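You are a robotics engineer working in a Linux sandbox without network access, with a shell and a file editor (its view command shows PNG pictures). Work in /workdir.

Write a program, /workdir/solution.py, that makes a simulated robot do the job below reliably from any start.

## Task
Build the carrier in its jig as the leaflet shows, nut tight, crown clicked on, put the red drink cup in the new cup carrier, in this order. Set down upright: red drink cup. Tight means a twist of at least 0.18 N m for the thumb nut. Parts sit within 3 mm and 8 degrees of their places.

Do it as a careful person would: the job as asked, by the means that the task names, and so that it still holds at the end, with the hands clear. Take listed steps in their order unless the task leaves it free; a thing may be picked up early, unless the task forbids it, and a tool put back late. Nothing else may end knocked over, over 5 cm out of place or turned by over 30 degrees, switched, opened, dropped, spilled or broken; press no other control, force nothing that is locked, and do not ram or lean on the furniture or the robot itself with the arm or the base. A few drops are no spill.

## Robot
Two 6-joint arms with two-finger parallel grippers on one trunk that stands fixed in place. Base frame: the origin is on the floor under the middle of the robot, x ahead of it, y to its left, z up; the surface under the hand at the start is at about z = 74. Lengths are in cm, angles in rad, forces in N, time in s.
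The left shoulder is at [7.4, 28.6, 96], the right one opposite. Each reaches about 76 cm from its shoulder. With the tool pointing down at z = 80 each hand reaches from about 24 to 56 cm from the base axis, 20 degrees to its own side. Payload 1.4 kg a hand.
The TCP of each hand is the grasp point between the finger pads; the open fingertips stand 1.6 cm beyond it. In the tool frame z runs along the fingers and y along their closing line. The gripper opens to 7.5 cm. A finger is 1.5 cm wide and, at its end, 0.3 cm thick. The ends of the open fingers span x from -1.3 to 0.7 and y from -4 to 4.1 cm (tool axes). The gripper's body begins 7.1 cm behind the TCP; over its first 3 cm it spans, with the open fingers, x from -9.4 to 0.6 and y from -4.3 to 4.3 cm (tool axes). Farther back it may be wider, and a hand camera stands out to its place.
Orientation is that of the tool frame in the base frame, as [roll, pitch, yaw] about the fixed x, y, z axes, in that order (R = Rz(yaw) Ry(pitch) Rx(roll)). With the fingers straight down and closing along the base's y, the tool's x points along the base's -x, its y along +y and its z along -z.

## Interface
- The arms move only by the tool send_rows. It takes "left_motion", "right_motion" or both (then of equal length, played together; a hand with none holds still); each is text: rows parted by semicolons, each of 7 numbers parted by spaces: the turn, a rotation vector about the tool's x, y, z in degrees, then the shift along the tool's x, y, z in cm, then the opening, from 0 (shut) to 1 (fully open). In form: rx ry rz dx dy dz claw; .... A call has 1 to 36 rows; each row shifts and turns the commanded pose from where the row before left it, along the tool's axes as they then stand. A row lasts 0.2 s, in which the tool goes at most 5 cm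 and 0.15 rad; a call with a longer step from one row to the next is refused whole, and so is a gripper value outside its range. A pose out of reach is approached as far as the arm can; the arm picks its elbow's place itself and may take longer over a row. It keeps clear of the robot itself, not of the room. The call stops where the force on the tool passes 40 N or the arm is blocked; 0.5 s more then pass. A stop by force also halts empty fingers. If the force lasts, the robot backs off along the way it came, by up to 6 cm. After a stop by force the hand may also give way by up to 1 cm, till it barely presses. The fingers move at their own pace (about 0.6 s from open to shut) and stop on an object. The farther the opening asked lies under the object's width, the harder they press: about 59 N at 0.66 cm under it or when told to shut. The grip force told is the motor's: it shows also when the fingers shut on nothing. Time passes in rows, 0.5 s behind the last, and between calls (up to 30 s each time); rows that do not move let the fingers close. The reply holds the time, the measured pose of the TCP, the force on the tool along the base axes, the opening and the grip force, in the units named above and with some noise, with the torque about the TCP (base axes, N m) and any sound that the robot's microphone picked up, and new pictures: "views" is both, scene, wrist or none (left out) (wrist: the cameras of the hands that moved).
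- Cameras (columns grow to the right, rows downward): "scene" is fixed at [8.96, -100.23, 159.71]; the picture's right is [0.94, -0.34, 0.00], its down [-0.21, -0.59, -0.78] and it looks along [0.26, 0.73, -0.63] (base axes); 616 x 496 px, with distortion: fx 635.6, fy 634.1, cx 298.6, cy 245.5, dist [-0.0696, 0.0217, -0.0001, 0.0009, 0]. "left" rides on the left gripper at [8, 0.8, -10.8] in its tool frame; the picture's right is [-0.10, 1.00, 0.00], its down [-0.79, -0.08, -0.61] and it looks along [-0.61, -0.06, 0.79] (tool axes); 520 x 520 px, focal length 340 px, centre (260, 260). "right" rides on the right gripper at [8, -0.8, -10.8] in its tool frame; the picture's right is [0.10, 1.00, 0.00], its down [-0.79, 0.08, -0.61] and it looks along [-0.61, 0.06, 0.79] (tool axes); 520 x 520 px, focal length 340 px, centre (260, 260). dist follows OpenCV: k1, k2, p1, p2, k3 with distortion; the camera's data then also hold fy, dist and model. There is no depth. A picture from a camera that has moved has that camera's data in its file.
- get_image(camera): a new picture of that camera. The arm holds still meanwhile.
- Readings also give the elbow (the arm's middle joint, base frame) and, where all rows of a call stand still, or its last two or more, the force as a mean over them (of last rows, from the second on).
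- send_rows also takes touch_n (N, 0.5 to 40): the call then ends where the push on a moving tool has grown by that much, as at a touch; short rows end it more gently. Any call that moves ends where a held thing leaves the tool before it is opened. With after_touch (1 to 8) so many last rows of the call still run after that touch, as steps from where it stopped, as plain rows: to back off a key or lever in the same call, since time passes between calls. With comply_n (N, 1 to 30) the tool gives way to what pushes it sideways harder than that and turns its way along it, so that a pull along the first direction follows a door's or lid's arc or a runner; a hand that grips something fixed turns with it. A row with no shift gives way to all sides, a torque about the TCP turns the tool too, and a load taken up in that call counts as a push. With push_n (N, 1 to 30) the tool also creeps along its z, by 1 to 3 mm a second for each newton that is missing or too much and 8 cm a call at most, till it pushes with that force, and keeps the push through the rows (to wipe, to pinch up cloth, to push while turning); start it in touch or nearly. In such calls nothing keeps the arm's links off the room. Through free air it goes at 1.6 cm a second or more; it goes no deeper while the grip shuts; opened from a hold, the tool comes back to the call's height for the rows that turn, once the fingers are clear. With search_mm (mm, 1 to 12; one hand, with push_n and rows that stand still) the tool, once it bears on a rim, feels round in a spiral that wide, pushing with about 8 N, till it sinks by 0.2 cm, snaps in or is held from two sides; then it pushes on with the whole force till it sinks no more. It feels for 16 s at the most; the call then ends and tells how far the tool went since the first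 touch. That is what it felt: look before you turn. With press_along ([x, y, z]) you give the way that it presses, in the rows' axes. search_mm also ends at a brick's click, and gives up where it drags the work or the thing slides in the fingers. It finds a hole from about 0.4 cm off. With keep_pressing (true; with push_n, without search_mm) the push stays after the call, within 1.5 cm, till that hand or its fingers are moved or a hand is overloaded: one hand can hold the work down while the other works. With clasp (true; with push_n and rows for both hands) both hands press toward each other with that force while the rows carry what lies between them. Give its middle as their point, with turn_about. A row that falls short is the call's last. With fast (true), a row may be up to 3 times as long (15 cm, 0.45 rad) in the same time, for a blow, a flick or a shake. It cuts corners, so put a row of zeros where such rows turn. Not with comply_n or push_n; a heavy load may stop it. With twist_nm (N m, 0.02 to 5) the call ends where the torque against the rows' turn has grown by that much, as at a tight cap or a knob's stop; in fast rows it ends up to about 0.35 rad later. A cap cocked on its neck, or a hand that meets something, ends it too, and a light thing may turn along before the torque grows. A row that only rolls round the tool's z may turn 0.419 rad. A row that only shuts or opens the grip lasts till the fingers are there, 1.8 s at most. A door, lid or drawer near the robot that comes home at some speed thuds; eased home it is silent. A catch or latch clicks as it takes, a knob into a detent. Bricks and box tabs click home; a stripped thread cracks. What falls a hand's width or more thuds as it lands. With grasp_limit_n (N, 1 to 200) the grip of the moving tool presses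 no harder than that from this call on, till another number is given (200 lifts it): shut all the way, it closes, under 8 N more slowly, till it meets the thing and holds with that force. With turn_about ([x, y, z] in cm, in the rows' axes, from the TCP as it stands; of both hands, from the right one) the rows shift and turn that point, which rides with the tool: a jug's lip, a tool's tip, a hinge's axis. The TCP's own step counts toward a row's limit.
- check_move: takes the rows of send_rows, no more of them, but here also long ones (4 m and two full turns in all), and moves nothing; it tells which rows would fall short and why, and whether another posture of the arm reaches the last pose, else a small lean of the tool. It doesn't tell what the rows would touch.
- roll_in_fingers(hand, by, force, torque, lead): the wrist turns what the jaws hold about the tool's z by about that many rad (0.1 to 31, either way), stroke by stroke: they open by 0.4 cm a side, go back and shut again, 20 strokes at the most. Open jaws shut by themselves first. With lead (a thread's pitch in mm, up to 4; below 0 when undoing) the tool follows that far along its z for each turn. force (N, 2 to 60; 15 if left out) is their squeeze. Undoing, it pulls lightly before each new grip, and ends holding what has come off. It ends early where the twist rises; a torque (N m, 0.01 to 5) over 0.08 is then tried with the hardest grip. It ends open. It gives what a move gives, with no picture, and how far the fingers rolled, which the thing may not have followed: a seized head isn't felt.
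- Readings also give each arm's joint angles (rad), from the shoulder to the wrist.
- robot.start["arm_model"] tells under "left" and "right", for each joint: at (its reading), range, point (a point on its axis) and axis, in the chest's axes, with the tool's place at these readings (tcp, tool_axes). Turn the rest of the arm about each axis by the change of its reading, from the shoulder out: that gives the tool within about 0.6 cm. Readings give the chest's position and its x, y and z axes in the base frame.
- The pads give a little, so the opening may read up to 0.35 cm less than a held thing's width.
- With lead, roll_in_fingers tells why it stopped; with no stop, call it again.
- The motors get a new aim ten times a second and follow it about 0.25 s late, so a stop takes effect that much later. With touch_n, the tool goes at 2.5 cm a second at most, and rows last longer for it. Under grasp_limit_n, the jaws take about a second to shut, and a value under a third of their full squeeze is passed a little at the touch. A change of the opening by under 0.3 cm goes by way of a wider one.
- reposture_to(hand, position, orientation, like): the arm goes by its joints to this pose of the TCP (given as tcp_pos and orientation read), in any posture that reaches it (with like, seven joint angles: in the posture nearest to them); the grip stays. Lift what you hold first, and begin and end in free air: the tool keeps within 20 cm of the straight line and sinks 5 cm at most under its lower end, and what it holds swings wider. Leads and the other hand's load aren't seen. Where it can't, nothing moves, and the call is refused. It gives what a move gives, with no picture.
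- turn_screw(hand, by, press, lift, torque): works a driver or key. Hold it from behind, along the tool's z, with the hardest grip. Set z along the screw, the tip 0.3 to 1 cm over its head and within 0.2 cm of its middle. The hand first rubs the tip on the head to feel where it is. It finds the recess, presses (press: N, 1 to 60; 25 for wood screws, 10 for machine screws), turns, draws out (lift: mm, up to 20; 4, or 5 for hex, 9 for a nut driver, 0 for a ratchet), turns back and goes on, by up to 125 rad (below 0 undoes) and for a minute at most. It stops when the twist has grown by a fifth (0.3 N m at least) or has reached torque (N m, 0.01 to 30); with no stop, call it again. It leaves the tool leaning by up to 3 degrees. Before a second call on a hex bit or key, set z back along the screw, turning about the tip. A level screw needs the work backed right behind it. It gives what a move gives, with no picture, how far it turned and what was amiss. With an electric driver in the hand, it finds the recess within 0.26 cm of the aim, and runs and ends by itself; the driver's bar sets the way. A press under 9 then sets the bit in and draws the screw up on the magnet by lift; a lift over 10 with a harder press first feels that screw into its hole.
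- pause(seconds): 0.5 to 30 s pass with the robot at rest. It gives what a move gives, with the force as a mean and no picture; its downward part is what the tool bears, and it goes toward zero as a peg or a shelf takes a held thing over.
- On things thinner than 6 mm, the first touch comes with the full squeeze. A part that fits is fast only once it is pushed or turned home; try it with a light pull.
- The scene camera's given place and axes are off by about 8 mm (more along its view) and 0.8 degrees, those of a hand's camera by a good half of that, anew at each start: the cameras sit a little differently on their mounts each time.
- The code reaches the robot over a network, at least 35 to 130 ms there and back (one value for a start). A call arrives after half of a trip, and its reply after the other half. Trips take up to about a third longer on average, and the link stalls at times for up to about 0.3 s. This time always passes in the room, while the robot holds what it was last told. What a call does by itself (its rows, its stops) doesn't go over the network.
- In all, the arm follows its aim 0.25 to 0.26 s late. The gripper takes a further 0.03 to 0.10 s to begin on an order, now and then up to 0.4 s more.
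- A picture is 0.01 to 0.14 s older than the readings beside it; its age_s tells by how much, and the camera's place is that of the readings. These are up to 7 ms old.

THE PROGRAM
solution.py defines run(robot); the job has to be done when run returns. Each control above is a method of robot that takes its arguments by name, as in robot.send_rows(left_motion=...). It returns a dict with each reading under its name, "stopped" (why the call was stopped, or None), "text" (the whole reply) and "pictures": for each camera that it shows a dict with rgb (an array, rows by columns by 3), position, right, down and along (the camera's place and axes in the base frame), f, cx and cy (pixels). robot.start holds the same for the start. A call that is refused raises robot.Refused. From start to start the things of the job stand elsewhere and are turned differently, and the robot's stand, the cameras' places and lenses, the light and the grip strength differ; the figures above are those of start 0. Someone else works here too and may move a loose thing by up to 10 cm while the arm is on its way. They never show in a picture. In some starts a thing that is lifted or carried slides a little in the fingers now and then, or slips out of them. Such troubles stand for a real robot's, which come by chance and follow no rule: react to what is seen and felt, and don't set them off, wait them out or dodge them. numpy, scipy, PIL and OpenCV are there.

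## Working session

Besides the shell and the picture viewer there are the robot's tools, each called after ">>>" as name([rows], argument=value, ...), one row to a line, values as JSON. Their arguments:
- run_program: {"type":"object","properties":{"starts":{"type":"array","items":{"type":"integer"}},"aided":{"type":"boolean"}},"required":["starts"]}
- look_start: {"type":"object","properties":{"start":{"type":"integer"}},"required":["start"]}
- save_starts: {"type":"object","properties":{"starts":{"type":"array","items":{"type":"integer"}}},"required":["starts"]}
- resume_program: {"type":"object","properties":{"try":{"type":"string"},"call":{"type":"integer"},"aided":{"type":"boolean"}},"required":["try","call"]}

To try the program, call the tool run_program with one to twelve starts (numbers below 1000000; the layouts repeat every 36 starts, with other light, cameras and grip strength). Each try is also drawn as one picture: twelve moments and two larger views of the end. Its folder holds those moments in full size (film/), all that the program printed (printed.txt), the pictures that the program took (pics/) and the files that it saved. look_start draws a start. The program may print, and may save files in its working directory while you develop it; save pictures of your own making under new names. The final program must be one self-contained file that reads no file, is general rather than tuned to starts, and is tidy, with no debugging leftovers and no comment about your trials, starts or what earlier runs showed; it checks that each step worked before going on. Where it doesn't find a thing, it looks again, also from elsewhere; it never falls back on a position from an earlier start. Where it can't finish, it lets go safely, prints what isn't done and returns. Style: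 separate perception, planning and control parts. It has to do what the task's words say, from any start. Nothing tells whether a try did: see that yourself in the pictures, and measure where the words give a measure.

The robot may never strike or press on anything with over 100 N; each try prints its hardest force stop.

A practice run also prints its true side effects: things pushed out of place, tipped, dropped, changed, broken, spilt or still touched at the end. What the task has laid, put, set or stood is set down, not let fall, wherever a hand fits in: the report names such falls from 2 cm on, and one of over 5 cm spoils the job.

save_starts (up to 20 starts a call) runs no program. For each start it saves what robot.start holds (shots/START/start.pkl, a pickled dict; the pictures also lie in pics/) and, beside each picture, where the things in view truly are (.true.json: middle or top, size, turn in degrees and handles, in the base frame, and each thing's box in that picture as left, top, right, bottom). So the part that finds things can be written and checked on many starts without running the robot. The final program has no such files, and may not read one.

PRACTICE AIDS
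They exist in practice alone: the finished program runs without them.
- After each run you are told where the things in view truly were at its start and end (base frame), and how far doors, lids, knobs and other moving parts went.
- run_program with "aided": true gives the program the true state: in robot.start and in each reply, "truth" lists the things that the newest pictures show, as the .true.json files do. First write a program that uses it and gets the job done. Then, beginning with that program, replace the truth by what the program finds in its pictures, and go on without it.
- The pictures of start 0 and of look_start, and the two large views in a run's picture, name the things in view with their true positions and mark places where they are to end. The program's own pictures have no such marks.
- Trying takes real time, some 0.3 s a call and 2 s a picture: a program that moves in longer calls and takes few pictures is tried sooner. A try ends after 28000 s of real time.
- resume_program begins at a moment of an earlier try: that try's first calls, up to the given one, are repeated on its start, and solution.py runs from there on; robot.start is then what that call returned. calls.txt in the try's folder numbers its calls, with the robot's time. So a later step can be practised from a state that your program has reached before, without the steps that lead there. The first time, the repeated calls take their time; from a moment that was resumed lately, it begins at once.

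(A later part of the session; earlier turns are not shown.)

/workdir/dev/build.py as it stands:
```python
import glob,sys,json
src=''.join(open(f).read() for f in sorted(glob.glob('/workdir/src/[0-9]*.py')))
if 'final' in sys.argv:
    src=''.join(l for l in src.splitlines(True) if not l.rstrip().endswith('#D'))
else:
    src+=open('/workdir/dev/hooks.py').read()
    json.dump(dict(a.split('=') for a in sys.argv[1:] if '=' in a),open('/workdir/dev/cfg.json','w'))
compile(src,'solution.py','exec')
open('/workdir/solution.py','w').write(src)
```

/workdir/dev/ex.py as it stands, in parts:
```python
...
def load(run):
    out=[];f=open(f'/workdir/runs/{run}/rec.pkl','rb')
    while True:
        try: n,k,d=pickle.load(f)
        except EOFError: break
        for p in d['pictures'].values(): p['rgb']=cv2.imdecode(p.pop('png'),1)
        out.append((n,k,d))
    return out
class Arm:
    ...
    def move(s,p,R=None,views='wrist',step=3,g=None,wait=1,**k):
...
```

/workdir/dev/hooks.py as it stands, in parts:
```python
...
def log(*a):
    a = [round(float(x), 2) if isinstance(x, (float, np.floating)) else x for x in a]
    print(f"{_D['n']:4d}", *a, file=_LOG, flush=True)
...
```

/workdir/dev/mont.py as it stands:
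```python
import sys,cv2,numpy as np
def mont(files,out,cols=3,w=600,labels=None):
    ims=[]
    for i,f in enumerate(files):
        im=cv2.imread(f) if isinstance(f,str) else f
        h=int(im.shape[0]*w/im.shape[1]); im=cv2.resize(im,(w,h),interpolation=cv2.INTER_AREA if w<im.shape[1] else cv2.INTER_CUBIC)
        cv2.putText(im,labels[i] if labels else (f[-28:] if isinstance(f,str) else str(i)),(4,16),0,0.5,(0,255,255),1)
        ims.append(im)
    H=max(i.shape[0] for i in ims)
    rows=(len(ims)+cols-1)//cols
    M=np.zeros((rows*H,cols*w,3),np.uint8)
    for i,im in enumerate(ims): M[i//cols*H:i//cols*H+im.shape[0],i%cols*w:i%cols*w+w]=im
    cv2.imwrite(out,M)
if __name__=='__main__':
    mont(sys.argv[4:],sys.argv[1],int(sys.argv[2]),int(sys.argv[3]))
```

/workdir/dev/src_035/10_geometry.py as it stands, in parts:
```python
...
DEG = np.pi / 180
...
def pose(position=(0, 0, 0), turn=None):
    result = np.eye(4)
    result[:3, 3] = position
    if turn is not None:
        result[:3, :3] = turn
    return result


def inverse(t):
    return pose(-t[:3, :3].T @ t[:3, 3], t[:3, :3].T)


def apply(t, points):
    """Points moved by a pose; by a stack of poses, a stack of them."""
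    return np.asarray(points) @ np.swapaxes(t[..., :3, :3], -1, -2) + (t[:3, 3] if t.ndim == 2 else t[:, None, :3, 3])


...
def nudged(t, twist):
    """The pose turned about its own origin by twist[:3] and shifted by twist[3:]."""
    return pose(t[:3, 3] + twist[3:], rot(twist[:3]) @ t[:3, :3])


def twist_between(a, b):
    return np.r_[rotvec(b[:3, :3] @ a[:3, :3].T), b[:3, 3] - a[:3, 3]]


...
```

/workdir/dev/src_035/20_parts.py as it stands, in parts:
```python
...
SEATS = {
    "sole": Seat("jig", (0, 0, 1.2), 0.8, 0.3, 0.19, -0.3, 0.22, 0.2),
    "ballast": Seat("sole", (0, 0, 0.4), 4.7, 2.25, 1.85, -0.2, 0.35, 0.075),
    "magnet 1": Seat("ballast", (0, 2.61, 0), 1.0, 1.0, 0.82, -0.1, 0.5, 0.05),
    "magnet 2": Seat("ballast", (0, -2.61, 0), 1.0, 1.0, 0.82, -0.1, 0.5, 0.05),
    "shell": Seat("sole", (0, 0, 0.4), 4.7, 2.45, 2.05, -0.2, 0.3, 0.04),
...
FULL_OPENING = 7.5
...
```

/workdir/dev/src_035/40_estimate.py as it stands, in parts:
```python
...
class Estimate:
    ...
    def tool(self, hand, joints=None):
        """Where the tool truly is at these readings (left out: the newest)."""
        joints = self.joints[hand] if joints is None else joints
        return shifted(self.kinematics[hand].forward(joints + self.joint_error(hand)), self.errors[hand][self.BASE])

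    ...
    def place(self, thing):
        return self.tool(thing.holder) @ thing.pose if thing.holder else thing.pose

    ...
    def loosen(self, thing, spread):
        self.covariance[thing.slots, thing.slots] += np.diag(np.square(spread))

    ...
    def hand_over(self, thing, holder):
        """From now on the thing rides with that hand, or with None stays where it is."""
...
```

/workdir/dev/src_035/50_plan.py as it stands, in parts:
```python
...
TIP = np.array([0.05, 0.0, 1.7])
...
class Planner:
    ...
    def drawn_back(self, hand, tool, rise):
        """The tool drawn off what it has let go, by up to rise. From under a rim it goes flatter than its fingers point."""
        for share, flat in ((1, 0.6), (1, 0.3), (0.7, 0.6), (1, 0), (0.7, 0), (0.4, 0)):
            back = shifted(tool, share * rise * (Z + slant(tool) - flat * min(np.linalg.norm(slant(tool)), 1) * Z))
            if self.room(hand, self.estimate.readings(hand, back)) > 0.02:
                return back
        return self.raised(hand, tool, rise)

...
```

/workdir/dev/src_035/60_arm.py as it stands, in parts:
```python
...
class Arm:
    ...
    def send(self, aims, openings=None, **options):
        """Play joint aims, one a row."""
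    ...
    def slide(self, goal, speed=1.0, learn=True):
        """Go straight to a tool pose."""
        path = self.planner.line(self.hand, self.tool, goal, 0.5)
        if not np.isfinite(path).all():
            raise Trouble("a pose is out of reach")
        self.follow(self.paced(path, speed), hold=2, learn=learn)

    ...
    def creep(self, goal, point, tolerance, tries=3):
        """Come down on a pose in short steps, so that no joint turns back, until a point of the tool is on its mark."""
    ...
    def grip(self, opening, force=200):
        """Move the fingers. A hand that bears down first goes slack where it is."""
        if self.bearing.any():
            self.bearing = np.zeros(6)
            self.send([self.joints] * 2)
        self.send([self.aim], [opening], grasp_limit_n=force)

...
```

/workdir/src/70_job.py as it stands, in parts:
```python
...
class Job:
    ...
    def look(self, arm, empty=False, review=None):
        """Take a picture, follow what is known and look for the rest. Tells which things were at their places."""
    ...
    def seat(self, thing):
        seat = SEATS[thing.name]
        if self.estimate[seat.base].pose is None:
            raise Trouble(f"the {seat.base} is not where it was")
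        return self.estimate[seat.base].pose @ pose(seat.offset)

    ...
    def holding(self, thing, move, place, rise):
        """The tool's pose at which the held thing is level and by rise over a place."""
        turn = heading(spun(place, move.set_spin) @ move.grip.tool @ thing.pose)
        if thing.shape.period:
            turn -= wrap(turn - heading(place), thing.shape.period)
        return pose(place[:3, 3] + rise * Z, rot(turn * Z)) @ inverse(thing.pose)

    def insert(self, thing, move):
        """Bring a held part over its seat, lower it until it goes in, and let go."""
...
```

```bash
cd /workdir && cat dev/lib.py | head -70; cat dev/hooks.py | head -90; ls runs/035_start86/pics | tail -8
```

```text
import sys,glob,time; sys.path.insert(0,'/workdir/dev')
import ex,kin0
from mont import mont
for _f in sorted(glob.glob('/workdir/src/[0-9]*.py')): exec(compile(open(_f).read(),_f,'exec'))
np.set_printoptions(precision=2,suppress=True,linewidth=170)
def overlay(S,pic,things=None,z=1):
    E=S.estimate;im=cv2.resize(pic.rgb[...,::-1].copy(),None,fx=z,fy=z,interpolation=cv2.INTER_CUBIC)
    for t in things or E.known():
        if t.pose is None: continue
        e=S.edges(pic,t,E.place(t))
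        if len(e.points)<1: continue
        o,c=e.measure(2.0)
        for u,ok in zip(e.pixels,(abs(o)<1.1)&(c>.3)):
            cv2.circle(im,tuple(np.round(((u+.5)*z-.5)*4).astype(int)),4,(255,0,255) if ok else (255,255,0),-1,cv2.LINE_AA,2)
    return im
TN={'carrier jig':'jig','carrier sole':'sole','ballast weight':'ballast','sensor magnet':'magnet','carrier shell':'shell','washer':'washer','thumb nut':'nut','carrier crown':'crown','red drink cup':'cup','crown parts board':'crown board','sole parts board':'sole board'}
def terr(t,place,truth):
    c=[x for x in truth if TN.get(x['name'])==t.name.rstrip(' 12')]
    if not c: return None
    m=apply(place,[.8 if t.name=='sole' else 0,0,t.shape.height/2+(.4 if t.name=='crown board' else 0)])
    x=min(c,key=lambda x:np.linalg.norm(m-x['centre']))
    return np.r_[m-x['centre'],wrap(heading(place)-(x['yaw']+90)*DEG,t.shape.period)/DEG if t.shape.period else 0,lean(place)/DEG-x['tilt']]
import pickle,functools
def log(*a): pass
def debug_look(*a): pass
@functools.lru_cache(4)
def rec(run): return ex.load(run)
def restore(run,n):
    """estimate, sight and picture as they were after the look of call n"""
    L=rec(run);ck=sorted(glob.glob(f'/workdir/runs/{run}/ck_*.pkl'));c=pickle.load(open(ck[0],'rb')) if ck else None
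    st=c['start'] if c else L[0][2];off=0
    if 'arm_model' not in L[0][2] or L[0][2]['clock']>0.01: off=int(open(f'/workdir/runs/{run}/n0').read())
    S=pickle.load(open(f'/workdir/runs/{run}/ov/{n:04d}.pkl','rb'));E=Estimate(st);vars(E).update(S['est'])
    for k,t in E.things.items(): vars(t).update(S['thing '+k])
    d=L[n-off][2];h,p=list(d['pictures'].items())[0];pic=Picture(p,h,d[h+'_width']);pic.mask_gripper(E.mount(h));pic.mask_deck(E.camera(h))
    return E,Sight(E),pic,d
def looks(run): return [int(f[-8:-4]) for f in sorted(glob.glob(f'/workdir/runs/{run}/ov/*.pkl'))]
def zoomed(S,pic,t,size=480,pad=1.25,gain=1):
    E=S.estimate;P=E.place(t);cam=E.camera(pic.hand);u=pic.project(cam,apply(P,t.shape.points))
    c=(u.min(0)+u.max(0))/2;r=(u.max(0)-u.min(0)).max()/2*pad+4;z=size/2/r
    M=np.array([[z,0,size/2-z*c[0]],[0,z,size/2-z*c[1]]])
    im=cv2.warpAffine(np.clip(pic.rgb[...,::-1]*float(gain),0,255).astype(np.uint8),M,(size,size),flags=cv2.INTER_CUBIC)
    e=S.edges(pic,t,P)
    if len(e.points):
        o,cl=e.measure(2.0)
        for p,ok in zip(e.pixels@M[:,:2].T+M[:,2],(abs(o)<1.1)&(cl>.3)): cv2.circle(im,tuple(np.round(p*4).astype(int)),5,(255,0,255) if ok else (255,255,0),-1,cv2.LINE_AA,2)
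    return im


# ---------------- development hooks ----------------
import sys, os, json, pickle, time, traceback, copy
sys.path.insert(0, '/workdir/dev')
import ex
np.set_printoptions(precision=2, suppress=True, linewidth=200)
_D = dict(n=0, t0=time.time(), robot=None, truth={})
_cut = 0
_LOG = open('log.txt', 'w')
TN={'carrier jig':'jig','carrier sole':'sole','ballast weight':'ballast','sensor magnet':'magnet','carrier shell':'shell','washer':'washer','thumb nut':'nut','carrier crown':'crown','red drink cup':'cup','crown parts board':'crown board','sole parts board':'sole board'}
def log(*a):
    a = [round(float(x), 2) if isinstance(x, (float, np.floating)) else x for x in a]
    print(f"{_D['n']:4d}", *a, file=_LOG, flush=True)
class _Rec(ex.Rec):
    def save(s, n, k, r):
        if n != 'start': _D['n'] += 1
        ex.Rec.save(s, n, k, r)
        snd = {a: b for a, b in r.items() if 'sound' in a or 'hear' in a}
        if snd: log('SOUND', snd)
def _overlay(S, pic):
    E = S.estimate; im = pic.rgb[..., ::-1].copy()
    for t in E.known():
        e = S.edges(pic, t, E.place(t))
        if len(e.points) < 1: continue
        o, c = e.measure(2.0)
        for u, ok in zip(e.pixels, (abs(o) < 1.1) & (c > .3)):
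            cv2.circle(im, tuple(np.round(u * 4).astype(int)), 3, (255, 0, 255) if ok else (255, 255, 0), -1, cv2.LINE_AA, 2)
    return im
def debug_look(job, picture, seen):
    os.makedirs('ov', exist_ok=True)
    cv2.imwrite(f"ov/{_D['n']:04d}.jpg", _overlay(job.sight, picture)[:420])
    E = job.estimate; out = ''
    tr = _D['robot'].last.get('truth') or []
    if isinstance(tr, dict): tr = [x for v in tr.values() for x in (v if isinstance(v, list) else [v])]
    for x in tr:
        if x['name'] == 'carrier jig': _D['jig'] = np.array(x['centre']) * [1, 1, 0] + [0, 0, 74]
    f = _D.get('focus')
    if f and f in E.things and E[f].pose is not None and 'jig' in _D and E['jig'].pose is not None:
        t = E[f]; P = E.place(t); m = apply(P, [.8 if f == 'sole' else 0, 0, t.shape.height / 2]) - E['jig'].pose[:3, 3]
        c = [x for x in tr if TN.get(x['name']) == f.rstrip(' 12')]
        if c:
            x = min(c, key=lambda x: np.linalg.norm(m + _D['jig'] - x['centre']))
            out = f"| {f} true {np.array(x['centre']) - _D['jig']} y{x['yaw'] + 90} t{x['tilt']} est {m} y{(heading(P) - heading(E['jig'].pose)) / DEG:.1f} t{lean(P) / DEG:.1f}"
    log('  look', picture.hand[0], ' '.join(('' if v else '-') + t.name.replace(' ', '')[:3] + t.name[-1] * (' ' in t.name) for t, v in seen.items() if v is not None and t.pose is not None), out)
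    if os.path.exists('/workdir/dev/SAVE'): pickle.dump(_state(job), open(f"ov/{_D['n']:04d}.pkl", 'wb'))
def _plain(v):
    if isinstance(v, dict): return all(_plain(k) and _plain(x) for k, x in v.items())
    if isinstance(v, (list, tuple, set)): return all(map(_plain, v))
    return v is None or isinstance(v, (np.ndarray, np.generic, float, int, str, bool))
def _objs(job):
    return dict(job=job, est=job.estimate, sight=job.sight, plan=job.planner, **{'arm ' + h: a for h, a in job.arms.items()}, **{'thing ' + n: t for n, t in job.estimate.things.items()})
def _state(job):
    return {k: {a: copy.deepcopy(v) for a, v in vars(o).items() if _plain(v) and a != 'reply'} for k, o in _objs(job).items()}
def debug_mark(job, name, move=None):
    log('=====', name, f"clock {_D['robot'].last['clock']:.0f} real {time.time() - _D['t0']:.0f}")
    if name in job.estimate.things: _D['focus'] = name
    if name in ('tighten', 'click'): _D['focus'] = dict(tighten='nut', click='crown')[name]
    m = move and dict(vars(move), grip=dict(vars(move.grip)))
    pickle.dump(dict(state=_state(job), n=_D['n'], start=_D['start'], name=name, move=m, focus=_D.get('focus'), jig=_D.get('jig')), open(f"ck_{_D['n']:04d}_{name.replace(' ', '_')}.pkl", 'wb'))
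    stop = _D['cfg'].get('stop')
    if stop and name == stop: raise SystemExit
_run = run
def run(robot):
    cfg = _D['cfg'] = json.load(open('/workdir/dev/cfg.json'))
    robot = _D['robot'] = _Rec(robot)
    try:
        if 'arm_model' in robot.start and robot.start['clock'] < 0.01:
            _D['start'] = {k: v for k, v in robot.start.items() if k != 'pictures'}
            if cfg.get('script'): exec(open(cfg['script']).read(), dict(globals(), job=Job(robot), robot=robot))
            else: _run(robot)
        else:
            ck = pickle.load(open(cfg['ck'], 'rb')); _D['n'] = ck['n']; open('n0', 'w').write(str(ck['n'])); _D['focus'] = ck['focus']
            if ck['jig'] is not None: _D['jig'] = ck['jig']
            robot.start = _D['start'] = ck['start']; job = Job(robot)
            for k, o in _objs(job).items(): vars(o).update(ck['state'][k])
            for a in job.arms.values(): a.reply = robot.last
            move = ck['move'] and Move(**dict(ck['move'], grip=Grip(**ck['move']['grip'])))
            if cfg.get('script'): exec(open(cfg['script']).read(), dict(globals(), job=job, move=move, robot=robot))
            else: job.build()
    except SystemExit: pass
    except Exception as e:
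        log(traceback.format_exc()); print('EXC', repr(e)[:200])
    log('END', f"clock {robot.last['clock']:.0f} real {time.time() - _D['t0']:.0f}")
731_right.json
731_right.png
737_right.json
737_right.png
741_right.json
741_right.png
745_right.json
745_right.png
```

```bash
cd /workdir && awk '$1>=372 && $1<=410' runs/035_start87/log.txt | sed 's/look \(.\) \(.*\)| [a-z 12]* true/\1 \2 T/' | tr -s ' ' | cut -c1-210; python3 - <<'E'
import sys; sys.path.insert(0,'/workdir/dev')
import cv2,glob,numpy as np
fs=[f for f in sorted(glob.glob('/workdir/runs/035_start87/ov/*.jpg')) if 378<=int(f[-8:-4])<=400]
print(fs)
ims=[cv2.resize(cv2.imread(f),(400,323)) for f in fs[:8]]
for im,f in zip(ims,fs): cv2.putText(im,f[-8:-4],(5,20),0,0.7,(0,0,255),2)
while len(ims)%4: ims.append(np.zeros_like(ims[0]))
cv2.imwrite('/workdir/dev/m1.png',np.vstack([np.hstack(ims[i:i+4]) for i in range(0,len(ims),4)]))
E
```

```text
 372 r nut crod T [ -9.3 -35.3 0.8] y61.0 t0 est [ -9.28 -35.47 0.79] y0.4 t0.0
 372 before grip [-0.57 0.27 -1.26] [-0.2 0.1 5.2]
 373 gripped 2.54 [1.3 0.1 7.5]
 374 r nut crod T [ -9.3 -35.3 0.8] y61.0 t0 est [ -9.3 -35.45 0.75] y0.4 t1.1
 376 r nut crod T [ -9.4 -35.2 3.1] y60.0 t0 est [ -9.42 -35.42 3.14] y0.3 t1.1
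 376 route 3.6 2.5 8
 377 TROUBLE stopped in row 17 (right hand): the held thing left the tool; the commanded pose is now the measured one
 381 route 16.1 1.5 0
 383 r jig she cro was crod nut T [ 14.9 -28. 0.8] y12.0 t0 est [ 15.02 -28.06 0.62] y-0.0 t1.4
 383 seated? nut [ 148.52 -281.71 -46.74] 1.28 0.0
 383 seated? nut [ 148.52 -281.71 -46.74] 1.28 0.0
 383 move nut right 1.85 23.0
 383 route 10.5 2.5 10
 385 review [(np.float64(1.78), np.float64(1.0)), (np.float64(1.54), np.float64(-1.0)), (np.float64(1.49), np.float64(0.0)), (np.float64(1.47), np.float64(-0.0))]
 385 r nut T [ 14.9 -28. 0.8] y12.0 t0 est [ 15.38 -28.14 0.25] y-0.0 t1.9
 387 review [(np.float64(1.75), np.float64(1.0)), (np.float64(1.57), np.float64(0.0)), (np.float64(1.52), np.float64(-0.1)), (np.float64(1.51), np.float64(-1.0))]
 387 r nut T [ 14.9 -28. 0.8] y12.0 t0 est [ 15.48 -28.16 0.17] y-0.0 t1.7
 388 TROUBLE stopped in row 7 (right hand): the force on the tool passed its limit at 40 N (the readings are from after the stop); the commanded pose is now the measured one
 390 TROUBLE stopped in row 9 (right hand): the force on the tool passed its limit at 40 N (the readings are from after the stop); the commanded pose is now the measured one
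 392 seated? nut [ 152.9 -282.77 -51.32] 1.58 0.0
 392 seated? nut [ 152.9 -282.77 -51.32] 1.58 0.0
 392 TROUBLE no grip takes the nut
 395 route 12.8 2.5 10
 397 r cup crod nut T [ 14.9 -28. 0.8] y12.0 t0 est [ 14.94 -28.15 0.79] y-0.2 t0.1
 397 seated? nut [ 147.77 -282.65 -45.03] 0.21 0.0
 397 seated? nut [ 147.77 -282.65 -45.03] 0.21 0.0
 397 move nut right 2.35 33.0
 397 route 3.9 2.5 10
 399 review [(np.float64(1.75), np.float64(1.0)), (np.float64(1.49), np.float64(-1.0)), (np.float64(1.49), np.float64(-0.1)), (np.float64(1.47), np.float64(0.0))]
 399 r nut T [ 14.9 -28. 0.8] y12.0 t0 est [ 14.95 -28.14 0.79] y-0.3 t0.1
 401 review [(np.float64(1.76), np.float64(1.0)), (np.float64(1.47), np.float64(-1.0))]
 401 r nut T [ 14.9 -28. 0.8] y12.0 t0 est [ 14.97 -28.13 0.79] y-0.3 t0.0
 403 r nut T [ 14.9 -28. 0.8] y12.0 t0 est [ 14.98 -28.13 0.79] y-0.2 t0.0
 407 creep [-0.54 -0.49 0.15]
 408 before grip [ 1.11 -0.49 0.99] [0.5 0. 1.3]
 409 gripped 2.51 [ 0.9 -0.7 4.7]
 410 r nut T [ 14.9 -27.9 0.8] y13.0 t0 est [ 15.02 -28.08 0.72] y-0.2 t0.5
['/workdir/runs/035_start87/ov/0383.jpg', '/workdir/runs/035_start87/ov/0385.jpg', '/workdir/runs/035_start87/ov/0387.jpg', '/workdir/runs/035_start87/ov/0397.jpg', '/workdir/runs/035_start87/ov/0399.jpg']
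```

View /workdir/dev/m1.png

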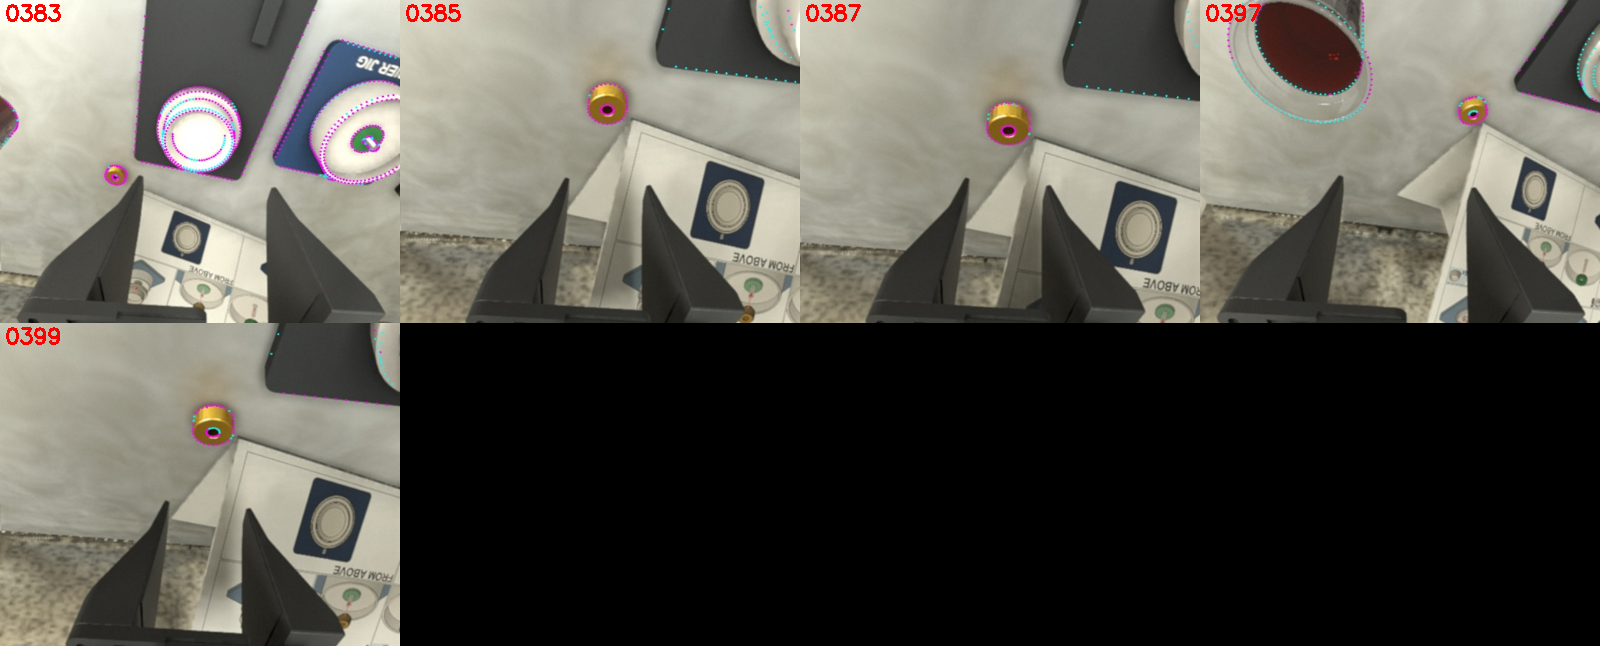

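```bash
cd /workdir && python3 - <<'E'
import glob,json
seen={}
for f in sorted(glob.glob('shots/*/pics/*.true.json')+glob.glob('start0/pics/*.true.json')):
    d=json.load(open(f)); d=d if isinstance(d,list) else next(v for v in d.values() if isinstance(v,list))
    s=f.split('/')[1]
    for x in d:
        if 'leaflet' in x['name']: seen.setdefault(s,{})['l']=x
        if x['name']=='carrier jig': seen.setdefault(s,{})['j']=x
        if x['name']=='new cup carrier': c=x
print(c)
n=0
for s,v in seen.items():
    if 'l' in v and 'j' in v:
        if not n: print(v['l'])
        n+=1; print(s, v['j']['centre'][:2], v['l']['centre'], v['l']['yaw'], end=' | ')
E
python3 - <<'E'
import sys; sys.path.insert(0,'/workdir/dev')
import ex, numpy as np
L=ex.load('035_start87')
for n in range(385,392):
    d=L[n][2]; print(n,L[n][0],d['right_tcp_pos'],d['right_orientation'],d['right_force'],d['stopped'] and d['stopped'][:30])
for n in (383,385,387,397):
    for x in L[n][2].get('truth',[]):
        if 'leaf' in x['name']: print(n,x)
E
```

```text
{'name': 'new cup carrier', 'top': [35.2, -29.8, 76.6], 'size': [6.6, 6.6], 'yaw': 119.0}
{'name': 'carrier leaflet', 'centre': [72.5, -6.4, 87.3], 'size': [42.0, 19.3, 26.5], 'yaw': -101.0, 'tilt': 0, 'foot_top_z': [74.0, 100.5], 'box': [32, 39, 253, 280]}
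17 [44.5, 5.0] [72.5, -6.4, 87.3] -101.0 | 6 [44.5, 0.0] [67.5, -10.5, 87.3] -90.0 | 385 send_rows [65.1, -33.04, 84.0] [-3.109, 0.484, -3.093] [-7.2, 1.5, 0.1] None
386 send_rows [65.79, -33.24, 81.52] [-3.105, 0.489, -3.1] [-6.5, 1.5, 0.5] None
387 send_rows [65.8, -33.26, 81.53] [-3.105, 0.489, -3.1] [-5.9, -0.1, 0.8] None
388 send_rows [64.13, -33.18, 76.81] [-3.115, 0.409, -3.105] [-2.2, 0.1, 0.4] stopped in row 7 (right hand):
389 send_rows [63.82, -33.18, 76.35] [-3.117, 0.394, -3.105] [7.6, -0.2, 3.1] None
390 send_rows [63.02, -33.07, 79.49] [-3.122, 0.36, -3.107] [-10.6, -0.1, 4.3] stopped in row 9 (right hand):
391 send_rows [62.39, -33.08, 77.74] [-3.124, 0.323, -3.108] [3.7, 0.0, -1.2] None
383 {'name': 'carrier leaflet', 'centre': [81.3, -13.5, 87.3], 'size': [42.0, 19.3, 26.5], 'yaw': -107.0, 'tilt': 0, 'foot_top_z': [74.0, 100.5]}
385 {'name': 'carrier leaflet', 'centre': [81.3, -13.5, 87.3], 'size': [42.0, 19.3, 26.5], 'yaw': -107.0, 'tilt': 0, 'foot_top_z': [74.0, 100.5]}
387 {'name': 'carrier leaflet', 'centre': [81.3, -13.5, 87.3], 'size': [42.0, 19.3, 26.5], 'yaw': -107.0, 'tilt': 0, 'foot_top_z': [74.0, 100.5]}
397 {'name': 'carrier leaflet', 'centre': [81.3, -13.5, 87.3], 'size': [42.0, 19.3, 26.5], 'yaw': -107.0, 'tilt': 0, 'foot_top_z': [74.0, 100.5]}
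```

```bash
cd /workdir && python3 - <<'E'
import sys; sys.path.insert(0,'/workdir/dev')
import ex, numpy as np
L=ex.load('035_start87')
for n in list(range(384,394))+list(range(398,410)):
    d=L[n][2]; print(n,L[n][0],d['clock'],d['right_tcp_pos'],d['right_joint angles'],d['right_force'])
print(L[388][1]); print(L[388][2]['text'][:700]); print(L[390][2]['text'][:400])
E
```

```text
384 send_rows 633.1 [64.49, -33.02, 83.12] [-0.049, 1.218, 0.0, 0.534, 0.934, 1.559, -0.086] [-6.1, 0.3, -0.4]
385 send_rows 633.9 [65.1, -33.04, 84.0] [-0.049, 1.213, 0.0, 0.515, 0.929, 1.559, -0.086] [-7.2, 1.5, 0.1]
386 send_rows 636.3 [65.79, -33.24, 81.52] [-0.051, 1.272, 0.0, 0.499, 0.881, 1.566, -0.08] [-6.5, 1.5, 0.5]
387 send_rows 637.1 [65.8, -33.26, 81.53] [-0.051, 1.272, 0.0, 0.497, 0.881, 1.566, -0.08] [-5.9, -0.1, 0.8]
388 send_rows 639.7 [64.13, -33.18, 76.81] [-0.051, 1.318, 0.0, 0.572, 0.843, 1.562, -0.08] [-2.2, 0.1, 0.4]
389 send_rows 640.7 [63.82, -33.18, 76.35] [-0.052, 1.323, 0.0, 0.576, 0.848, 1.562, -0.08] [7.6, -0.2, 3.1]
390 send_rows 643.0 [63.02, -33.07, 79.49] [-0.051, 1.312, 0.0, 0.469, 1.002, 1.56, -0.08] [-10.6, -0.1, 4.3]
391 send_rows 644.0 [62.39, -33.08, 77.74] [-0.051, 1.351, 0.0, 0.452, 1.014, 1.562, -0.08] [3.7, 0.0, -1.2]
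392 send_rows 647.0 [59.12, -32.93, 83.53] [-0.052, 1.073, 0.0, 0.768, 1.005, 1.562, -0.08] [7.5, -0.4, 0.4]
393 send_rows 648.9 [59.08, -32.91, 83.52] [-0.051, 1.072, 0.0, 0.773, 1.004, 1.562, -0.08] [2.5, -0.5, -0.8]
398 send_rows 657.9 [63.69, -33.13, 83.51] [-0.054, 0.913, 0.0, 1.164, 0.44, 1.55, -0.079] [0.4, -0.3, 1.0]
399 send_rows 658.7 [63.73, -33.12, 83.51] [-0.054, 0.913, 0.0, 1.164, 0.436, 1.55, -0.079] [-0.8, -0.5, 1.9]
400 send_rows 661.0 [63.54, -33.1, 80.33] [-0.054, 0.949, 0.0, 1.229, 0.335, 1.552, -0.075] [0.3, -0.1, 1.6]
401 send_rows 661.8 [63.54, -33.09, 80.32] [-0.054, 0.949, 0.0, 1.229, 0.335, 1.552, -0.075] [-1.0, -0.3, 2.5]
402 send_rows 664.0 [63.9, -33.05, 78.8] [-0.052, 0.983, 0.0, 1.234, 0.283, 1.552, -0.073] [0.4, -0.8, 2.0]
403 send_rows 664.8 [63.9, -33.04, 78.78] [-0.052, 0.983, 0.0, 1.236, 0.283, 1.552, -0.073] [0.0, 0.0, 1.1]
404 send_rows 666.1 [63.88, -32.99, 78.55] [-0.051, 0.984, 0.0, 1.244, 0.269, 1.553, -0.072] [0.6, -0.9, 1.7]
405 send_rows 667.3 [63.74, -32.92, 78.14] [-0.049, 0.984, 0.0, 1.258, 0.255, 1.553, -0.077] [0.3, 0.2, 1.4]
406 send_rows 668.5 [63.85, -32.91, 78.41] [-0.049, 0.991, 0.0, 1.234, 0.281, 1.553, -0.079] [-7.4, -0.2, 1.0]
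407 send_rows 669.6 [63.81, -32.92, 77.83] [-0.049, 0.998, 0.0, 1.244, 0.264, 1.557, -0.075] [0.9, -0.6, 1.4]
408 send_rows 671.6 [63.9, -32.83, 76.48] [-0.049, 1.025, 0.0, 1.251, 0.223, 1.552, -0.075] [0.5, 0.0, 1.3]
409 send_rows 672.6 [63.93, -32.79, 76.45] [-0.049, 1.026, 0.0, 1.253, 0.22, 1.548, -0.075] [0.9, -0.7, 4.7]
{'right_motion': '-0.10214 1.55788 -0.01826 1.16679 0.08727 0.91865 0.58667;-2.00781 0.32591 0.14947 0.40122 0.46263 0.48535 0.58667;-0.03178 0.48476 0.01170 0.46337 0.01762 0.52840 0.58667;-0.15101 0.41013 0.12884 0.40391 -0.06505 0.46004 0.58667;-0.02088 0.31852 0.00867 0.29871 0.01000 0.35189 0.58667;0.00000 0.00000 0.00000 0.00000 0.00000 0.00000 0.58667;0.00000 0.00000 0.00000 0.00000 0.00000 0.00000 0.58667'}
clock: 639.7
left_tcp_pos: [24.57, 43.96, 100.49]
left_orientation: [-3.131, 0.175, -2.543]
left_force: [-0.1, -0.5, -0.8]
left_mean force: [-0.08, -0.16, 0.47]
left_torque: [-0.03, 0.0, 0.02]
left_width: 7.5
left_grip_force: 0.1
left_joint angles: [-0.649, -0.14, 0.0, 1.84, 1.267, 1.55, -0.051]
left_elbow: [4.69, 29.0, 122.11]
right_tcp_pos: [64.13, -33.18, 76.81]
right_orientation: [-3.115, 0.409, -3.105]
right_force: [-2.2, 0.1, 0.4]
right_mean force: [6.62, -0.18, 3.59]
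right_torque: [0.0, -0.04, -0.01]
right_width: 4.5
right_grip_force: 0.0
right_joint angles: [-0.051, 1.318, 0.0, 0.572, 0.843, 1.562, -0.08]
right_elbow: [33.5, -31.39, 102.61]
right joints allow a turn about the tool's 
clock: 643.0
left_tcp_pos: [24.57, 43.96, 100.49]
left_orientation: [-3.131, 0.175, -2.543]
left_force: [-0.2, 0.3, 0.4]
left_mean force: [-0.03, 1.07, 0.97]
left_torque: [0.01, 0.04, -0.02]
left_width: 7.5
left_grip_force: 0.0
left_joint angles: [-0.649, -0.14, 0.0, 1.84, 1.267, 1.55, -0.051]
left_elbow: [4.69, 29.0, 122.11]
right_tcp_pos: [63.02, -33.07, 79.49]
right_orientation: [-3.122, 0.36, 
```

```bash
cd /workdir && cat > dev/s_cup.py <<'E'
thing=job.estimate['cup']; arm=job.arms[move.hand]; seat=SEATS['cup']; E=job.estimate
def goal(rise): return job.holding(thing, move, job.seat(thing), rise)
def tr(tag):
    job.look(arm); log(tag, 'tip', apply(arm.tool,TIP)-job.seat(thing)[:3,3], 'w', arm.width, 'f', arm.force, 'aim-j', (arm.aim-arm.joints)/DEG)
    log('    cup in tool y', (inverse(arm.tool)@E.place(thing))[:3,3], 'toolaxes', arm.tool[:3,1], arm.tool[:3,2])
arm.creep(goal(seat.entry+0.25), thing.pose[:3,3], 0.16, tries=6)
tr('hover')
arm.slide(goal(0), speed=0.4, learn=False); tr('pressed')
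thing.built=True
E.hand_over(thing,None); E.loosen(thing,[1.5*DEG]*3+[0.08,0.08,0.4])
arm.grip(FULL_OPENING); tr('opened')
t0=arm.tool
clear = apply(thing.pose, thing.shape.points)[:, 2].max() + 1.5
back=job.planner.drawn_back(arm.hand, arm.tool, clear - apply(arm.tool, TIP)[2])
for sh in (0.1,0.2,0.3,0.45,0.7,1):
    arm.slide(nudged(t0, sh*twist_between(t0,back)), speed=0.8); E.loosen(thing,[0.5*DEG]*3+[0.08,0.08,0.04]); tr(f'back {sh}')
E
python3 dev/build.py ck=/workdir/runs/035_start86/ck_0672_over_cup.pkl script=/workdir/dev/s_cup.py
```

```text
(no output)
```

>>> resume_program(try="035_start86", call=672, aided=true)

```text
start 86: the program ran to its end; ended at 1207 s after 21 calls; force stops 0; side effects: none; picture: runs/036_start86/film.png
truly, at the start (base frame, cm): carrier jig middle [49.5, 5.0, 74.8], turned -90.0 degrees; carrier sole middle [53.3, 34.7, 77.7], turned -96.0 degrees; ballast weight middle [41.0, 35.5, 75.7], turned -96.0 degrees; sensor magnet middle [40.5, 25.5, 75.4], turned -96.0 degrees; sensor magnet middle [31.7, 30.4, 75.0], turned 33.0 degrees; carrier shell middle [52.3, 20.9, 77.2], turned -96.0 degrees; washer middle [46.1, -13.7, 76.2], turned -100.0 degrees; thumb nut middle [32.4, 5.9, 74.8], turned 15.0 degrees; carrier crown middle [57.5, -19.2, 77.0], turned 170.0 degrees; red drink cup middle [62.5, -38.4, 78.1], turned -132.0 degrees; new cup carrier top [57.5, -19.2, 77.8], turned 170.0 degrees; sole parts board middle [47.8, 28.2, 74.6], turned -96.0 degrees
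truly, at the end (base frame, cm): carrier jig middle [49.5, 5.0, 74.8], turned -90.0 degrees; carrier sole middle [50.3, 5.1, 77.7], turned -92.0 degrees; ballast weight middle [49.5, 5.1, 76.1], turned 87.0 degrees; sensor magnet middle [49.3, 2.6, 76.6], turned -153.0 degrees; sensor magnet middle [49.6, 7.7, 76.6], turned 92.0 degrees; carrier shell middle [49.4, 5.1, 77.6], turned -130.0 degrees; carrier crown middle [49.4, 5.1, 80.0], turned -149.0 degrees; red drink cup middle [49.3, 5.4, 85.0], turned -82.0 degrees; new cup carrier top [49.4, 5.1, 80.8], turned -149.0 degrees; sole parts board middle [47.8, 28.2, 74.6], turned -96.0 degrees; crown parts board middle [52.4, -18.3, 75.0], turned -100.0 degrees; carrier leaflet middle [82.2, 5.5, 87.3], turned -89.0 degrees
```

```bash
cd /workdir; cat runs/036_start86/log.txt | sed 's/look \(.\) .*| [a-z 12]* true/\1 T/' | tr -s ' ' | cut -c1-190
```

```text
 676 creep [-1.18 -0.06 -0.01]
 677 r T [-0.2 0.1 12. ] y11.0 t1 est [-0.1 0.12 12.07] y52.6 t0.3
 677 hover tip [ 1.08 -0.25 4.13] w 6.55 f [-3. -5.7 -0.6] aim-j [ 0.43 0.96 -1.26 -2.11 2.73 -0.63]
 677 cup in tool y [-2.88 0.02 3. ] toolaxes [-0.29 -0.96 0.01] [ 0.67 -0.21 -0.71]
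 679 r T [-0.1 0.2 11. ] y11.0 t1 est [-0.08 0.28 11.08] y52.7 t0.2
 679 pressed tip [ 1.11 -0.1 3.16] w 6.55 f [-0.4 0.1 -0.1] aim-j [ 0.31 0.69 1.21 -2.47 2.15 -0.63]
 679 cup in tool y [-2.88 0.02 3. ] toolaxes [-0.29 -0.96 0.01] [ 0.67 -0.21 -0.71]
 681 r T [-0.1 0.2 11. ] y11.0 t0 est [-0.05 0.21 11.06] y52.8 t0.5
 681 opened tip [ 1.42 -0.06 3.49] w 7.44 f [1.1 1.7 0.2] aim-j [ 0.31 0.69 1.15 -1.38 1.18 -0.63]
 681 cup in tool y [-3.31 0.23 3.03] toolaxes [-0.3 -0.95 -0. ] [ 0.69 -0.21 -0.69]
 683 r T [-0.1 0.3 11. ] y10.0 t0 est [-0.02 0.28 11.1 ] y52.7 t1.3
 683 back 0.1 tip [1.16 0.15 4.34] w 7.44 f [ 3.9 4.9 -1.9] aim-j [ 0.66 -2.29 0.66 1.18 1.24 1.14]
 683 cup in tool y [-3.68 0.31 3.78] toolaxes [-0.3 -0.95 -0.01] [ 0.7 -0.22 -0.68]
 685 r T [-0.2 0.4 11. ] y8.0 t0 est [-0.09 0.35 11.1 ] y52.7 t1.8
 685 back 0.2 tip [0.34 0.5 4.44] w 7.44 f [ 3.8 4.4 -1.4] aim-j [ 0.54 -2.44 0.83 1.24 -0.73 0.88]
 685 cup in tool y [-3.17 0.39 4.47] toolaxes [-0.3 -0.95 -0.01] [ 0.7 -0.21 -0.68]
 687 r T [-0.2 0.4 11. ] y8.0 t0 est [-0.12 0.35 11.08] y52.7 t1.8
 687 back 0.3 tip [-0.48 0.53 4.5 ] w 7.44 f [ 2.9 4. -2.1] aim-j [ 0.41 -2.38 1.04 0.7 -0.71 0.71]
 687 cup in tool y [-2.7 0.15 5.1 ] toolaxes [-0.3 -0.95 -0. ] [ 0.69 -0.22 -0.69]
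 689 r T [-0.2 0.4 11. ] y8.0 t0 est [-0.11 0.34 11.05] y52.7 t2.1
 689 back 0.45 tip [-1.45 0.94 4.88] w 7.44 f [ 3. 4.1 -1.1] aim-j [ 0.37 -2.41 1.24 0.66 -0.54 0.6 ]
 689 cup in tool y [-2.24 0.32 6.16] toolaxes [-0.3 -0.95 -0.01] [ 0.69 -0.21 -0.69]
 691 r T [-0.2 0.4 11. ] y8.0 t0 est [-0.16 0.37 11.03] y52.6 t1.4
 691 back 0.7 tip [-2.98 1.43 5.15] w 7.44 f [ 3.5 4.8 -1.2] aim-j [ 0.41 -2.6 1.3 0.97 -0.54 0.79]
 691 cup in tool y [-1.39 0.32 7.44] toolaxes [-0.3 -0.96 -0. ] [ 0.69 -0.21 -0.69]
 693 r T [-0.2 0.4 11. ] y8.0 t0 est [-0.15 0.42 11.02] y52.6 t0.6
 693 back 1 tip [-4.89 1.82 6.28] w 7.44 f [ 1.8 3.6 -1.6] aim-j [ 0.27 -2.23 0.75 1.1 0.94 1.03]
 693 cup in tool y [-1.01 0.01 9.58] toolaxes [-0.3 -0.96 0. ] [ 0.7 -0.22 -0.68]
 693 END clock 1207 real 1154
```

```bash
cd /workdir && cat > dev/s_cup.py <<'E'
thing=job.estimate['cup']; arm=job.arms[move.hand]; seat=SEATS['cup']; E=job.estimate
def goal(rise): return job.holding(thing, move, job.seat(thing), rise)
def tr(tag):
    job.look(arm); log(tag, 'tip', apply(arm.tool,TIP)-job.seat(thing)[:3,3], 'w', arm.width, 'aim-j', (arm.aim-arm.joints)/DEG, 'side', (inverse(arm.tool)@apply(E.place(thing),4*Z).tolist().__add__([1]))[1])
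log(arm.lag[1]/DEG, arm.lag[-1]/DEG)
arm.creep(goal(seat.entry+0.25), thing.pose[:3,3], 0.16, tries=6)
arm.slide(goal(0), speed=0.4, learn=False); tr('pressed')
thing.built=True
arm.send([arm.joints]*2); tr('slack')
t0=arm.tool
E.hand_over(thing,None); E.loosen(thing,[1.5*DEG]*3+[0.08,0.08,0.4])
arm.grip(FULL_OPENING); tr('opened')
arm.lag={1:arm.LAG.copy(),-1:arm.LAG.copy()}
clear = apply(thing.pose, thing.shape.points)[:, 2].max() + 1.5
back=job.planner.drawn_back(arm.hand, t0, clear - apply(arm.tool, TIP)[2])
for sh in (0.15,0.45,1):
    arm.slide(nudged(t0, sh*twist_between(t0,back)), speed=0.8); E.loosen(thing,[0.5*DEG]*3+[0.08,0.08,0.04]); tr(f'back {sh}')
E
python3 dev/build.py ck=/workdir/runs/035_start86/ck_0672_over_cup.pkl script=/workdir/dev/s_cup.py
```

```text
(no output)
```

>>> resume_program(try="035_start86", call=672, aided=true)

```text
start 86: the program ran to its end; ended at 1212 s after 26 calls; force stops 0; side effects: none; picture: runs/037_start86/film.png
truly, at the start (base frame, cm): carrier jig middle [49.5, 5.0, 74.8], turned -90.0 degrees; carrier sole middle [53.3, 34.7, 77.7], turned -96.0 degrees; ballast weight middle [41.0, 35.5, 75.7], turned -96.0 degrees; sensor magnet middle [40.5, 25.5, 75.4], turned -96.0 degrees; sensor magnet middle [31.7, 30.4, 75.0], turned 33.0 degrees; carrier shell middle [52.3, 20.9, 77.2], turned -96.0 degrees; washer middle [46.1, -13.7, 76.2], turned -100.0 degrees; thumb nut middle [32.4, 5.9, 74.8], turned 15.0 degrees; carrier crown middle [57.5, -19.2, 77.0], turned 170.0 degrees; red drink cup middle [62.5, -38.4, 78.1], turned -132.0 degrees; new cup carrier top [57.5, -19.2, 77.8], turned 170.0 degrees; sole parts board middle [47.8, 28.2, 74.6], turned -96.0 degrees
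truly, at the end (base frame, cm): carrier jig middle [49.5, 5.0, 74.8], turned -90.0 degrees; carrier sole middle [50.3, 5.1, 77.7], turned -92.0 degrees; carrier shell middle [49.4, 5.1, 77.6], turned -130.0 degrees; carrier crown middle [49.4, 5.1, 80.0], turned -149.0 degrees; red drink cup middle [49.6, 5.2, 85.0], turned -79.0 degrees; new cup carrier top [49.4, 5.1, 80.8], turned -149.0 degrees; sole parts board middle [47.8, 28.2, 74.6], turned -96.0 degrees; crown parts board middle [52.4, -18.3, 75.0], turned -100.0 degrees; carrier leaflet middle [82.2, 5.5, 87.3], turned -89.0 degrees
```

```bash
cd /workdir; cat runs/037_start86/log.txt | sed 's/look \(.\) .*| [a-z 12]* true/\1 T/' | tr -s ' ' | cut -c1-190
```

```text
 672 [0.35 0.78 0.9 0.55 1.96 0.78] [0.39 2.6 1.06 1.78 0.05 0.78]
 676 creep [0.35 1.91 2.06]
 681 creep [0.6 1.76 0.48]
 686 creep [-0.26 0.16 0.78]
 688 r T [ 0. 0.2 11. ] y11.0 t1 est [ 0.04 0.23 11.1 ] y52.6 t0.8
 688 pressed tip [ 1.23 -0.14 3.19] w 6.55 aim-j [-0.12 1.27 0.4 -1.2 2.07 0.6 ] side 0.04
 690 r T [ 0.1 0.2 11. ] y11.0 t1 est [ 0.03 0.24 11.08] y52.6 t0.8
 690 slack tip [ 1.23 -0.13 3.17] w 6.55 aim-j [0. 0. 0. 0. 0. 0.] side 0.04
 692 r T [ 0.1 0.2 11. ] y11.0 t0 est [ 0.12 0.19 11.09] y52.6 t1.7
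 692 opened tip [ 1.27 -0.15 3.15] w 7.44 aim-j [0. 0. 0. 0. 0. 0.] side 0.06
 694 r T [ 0.1 0.2 11. ] y11.0 t0 est [ 0.16 0.15 11.06] y52.7 t2.2
 694 back 0.15 tip [ 0.36 -0.18 2.65] w 7.44 aim-j [ 0.41 -2.07 0.88 1.42 1.17 1.1 ] side -0.18
 696 r T [ 0.1 0.2 11. ] y11.0 t0 est [ 0.14 0.12 11.03] y52.7 t1.9
 696 back 0.45 tip [-1.78 0.6 3.96] w 7.44 aim-j [ 0.46 -2.25 1.01 0.9 1.15 1.13] side -0.06
 698 r T [ 0.1 0.2 11. ] y11.0 t0 est [ 0.09 0.18 11.02] y52.6 t0.5
 698 back 1 tip [-5.58 1.39 5.11] w 7.44 aim-j [ 0.41 -2.68 0.88 0.24 0.91 0.63] side -0.53
 698 END clock 1212 real 45
```

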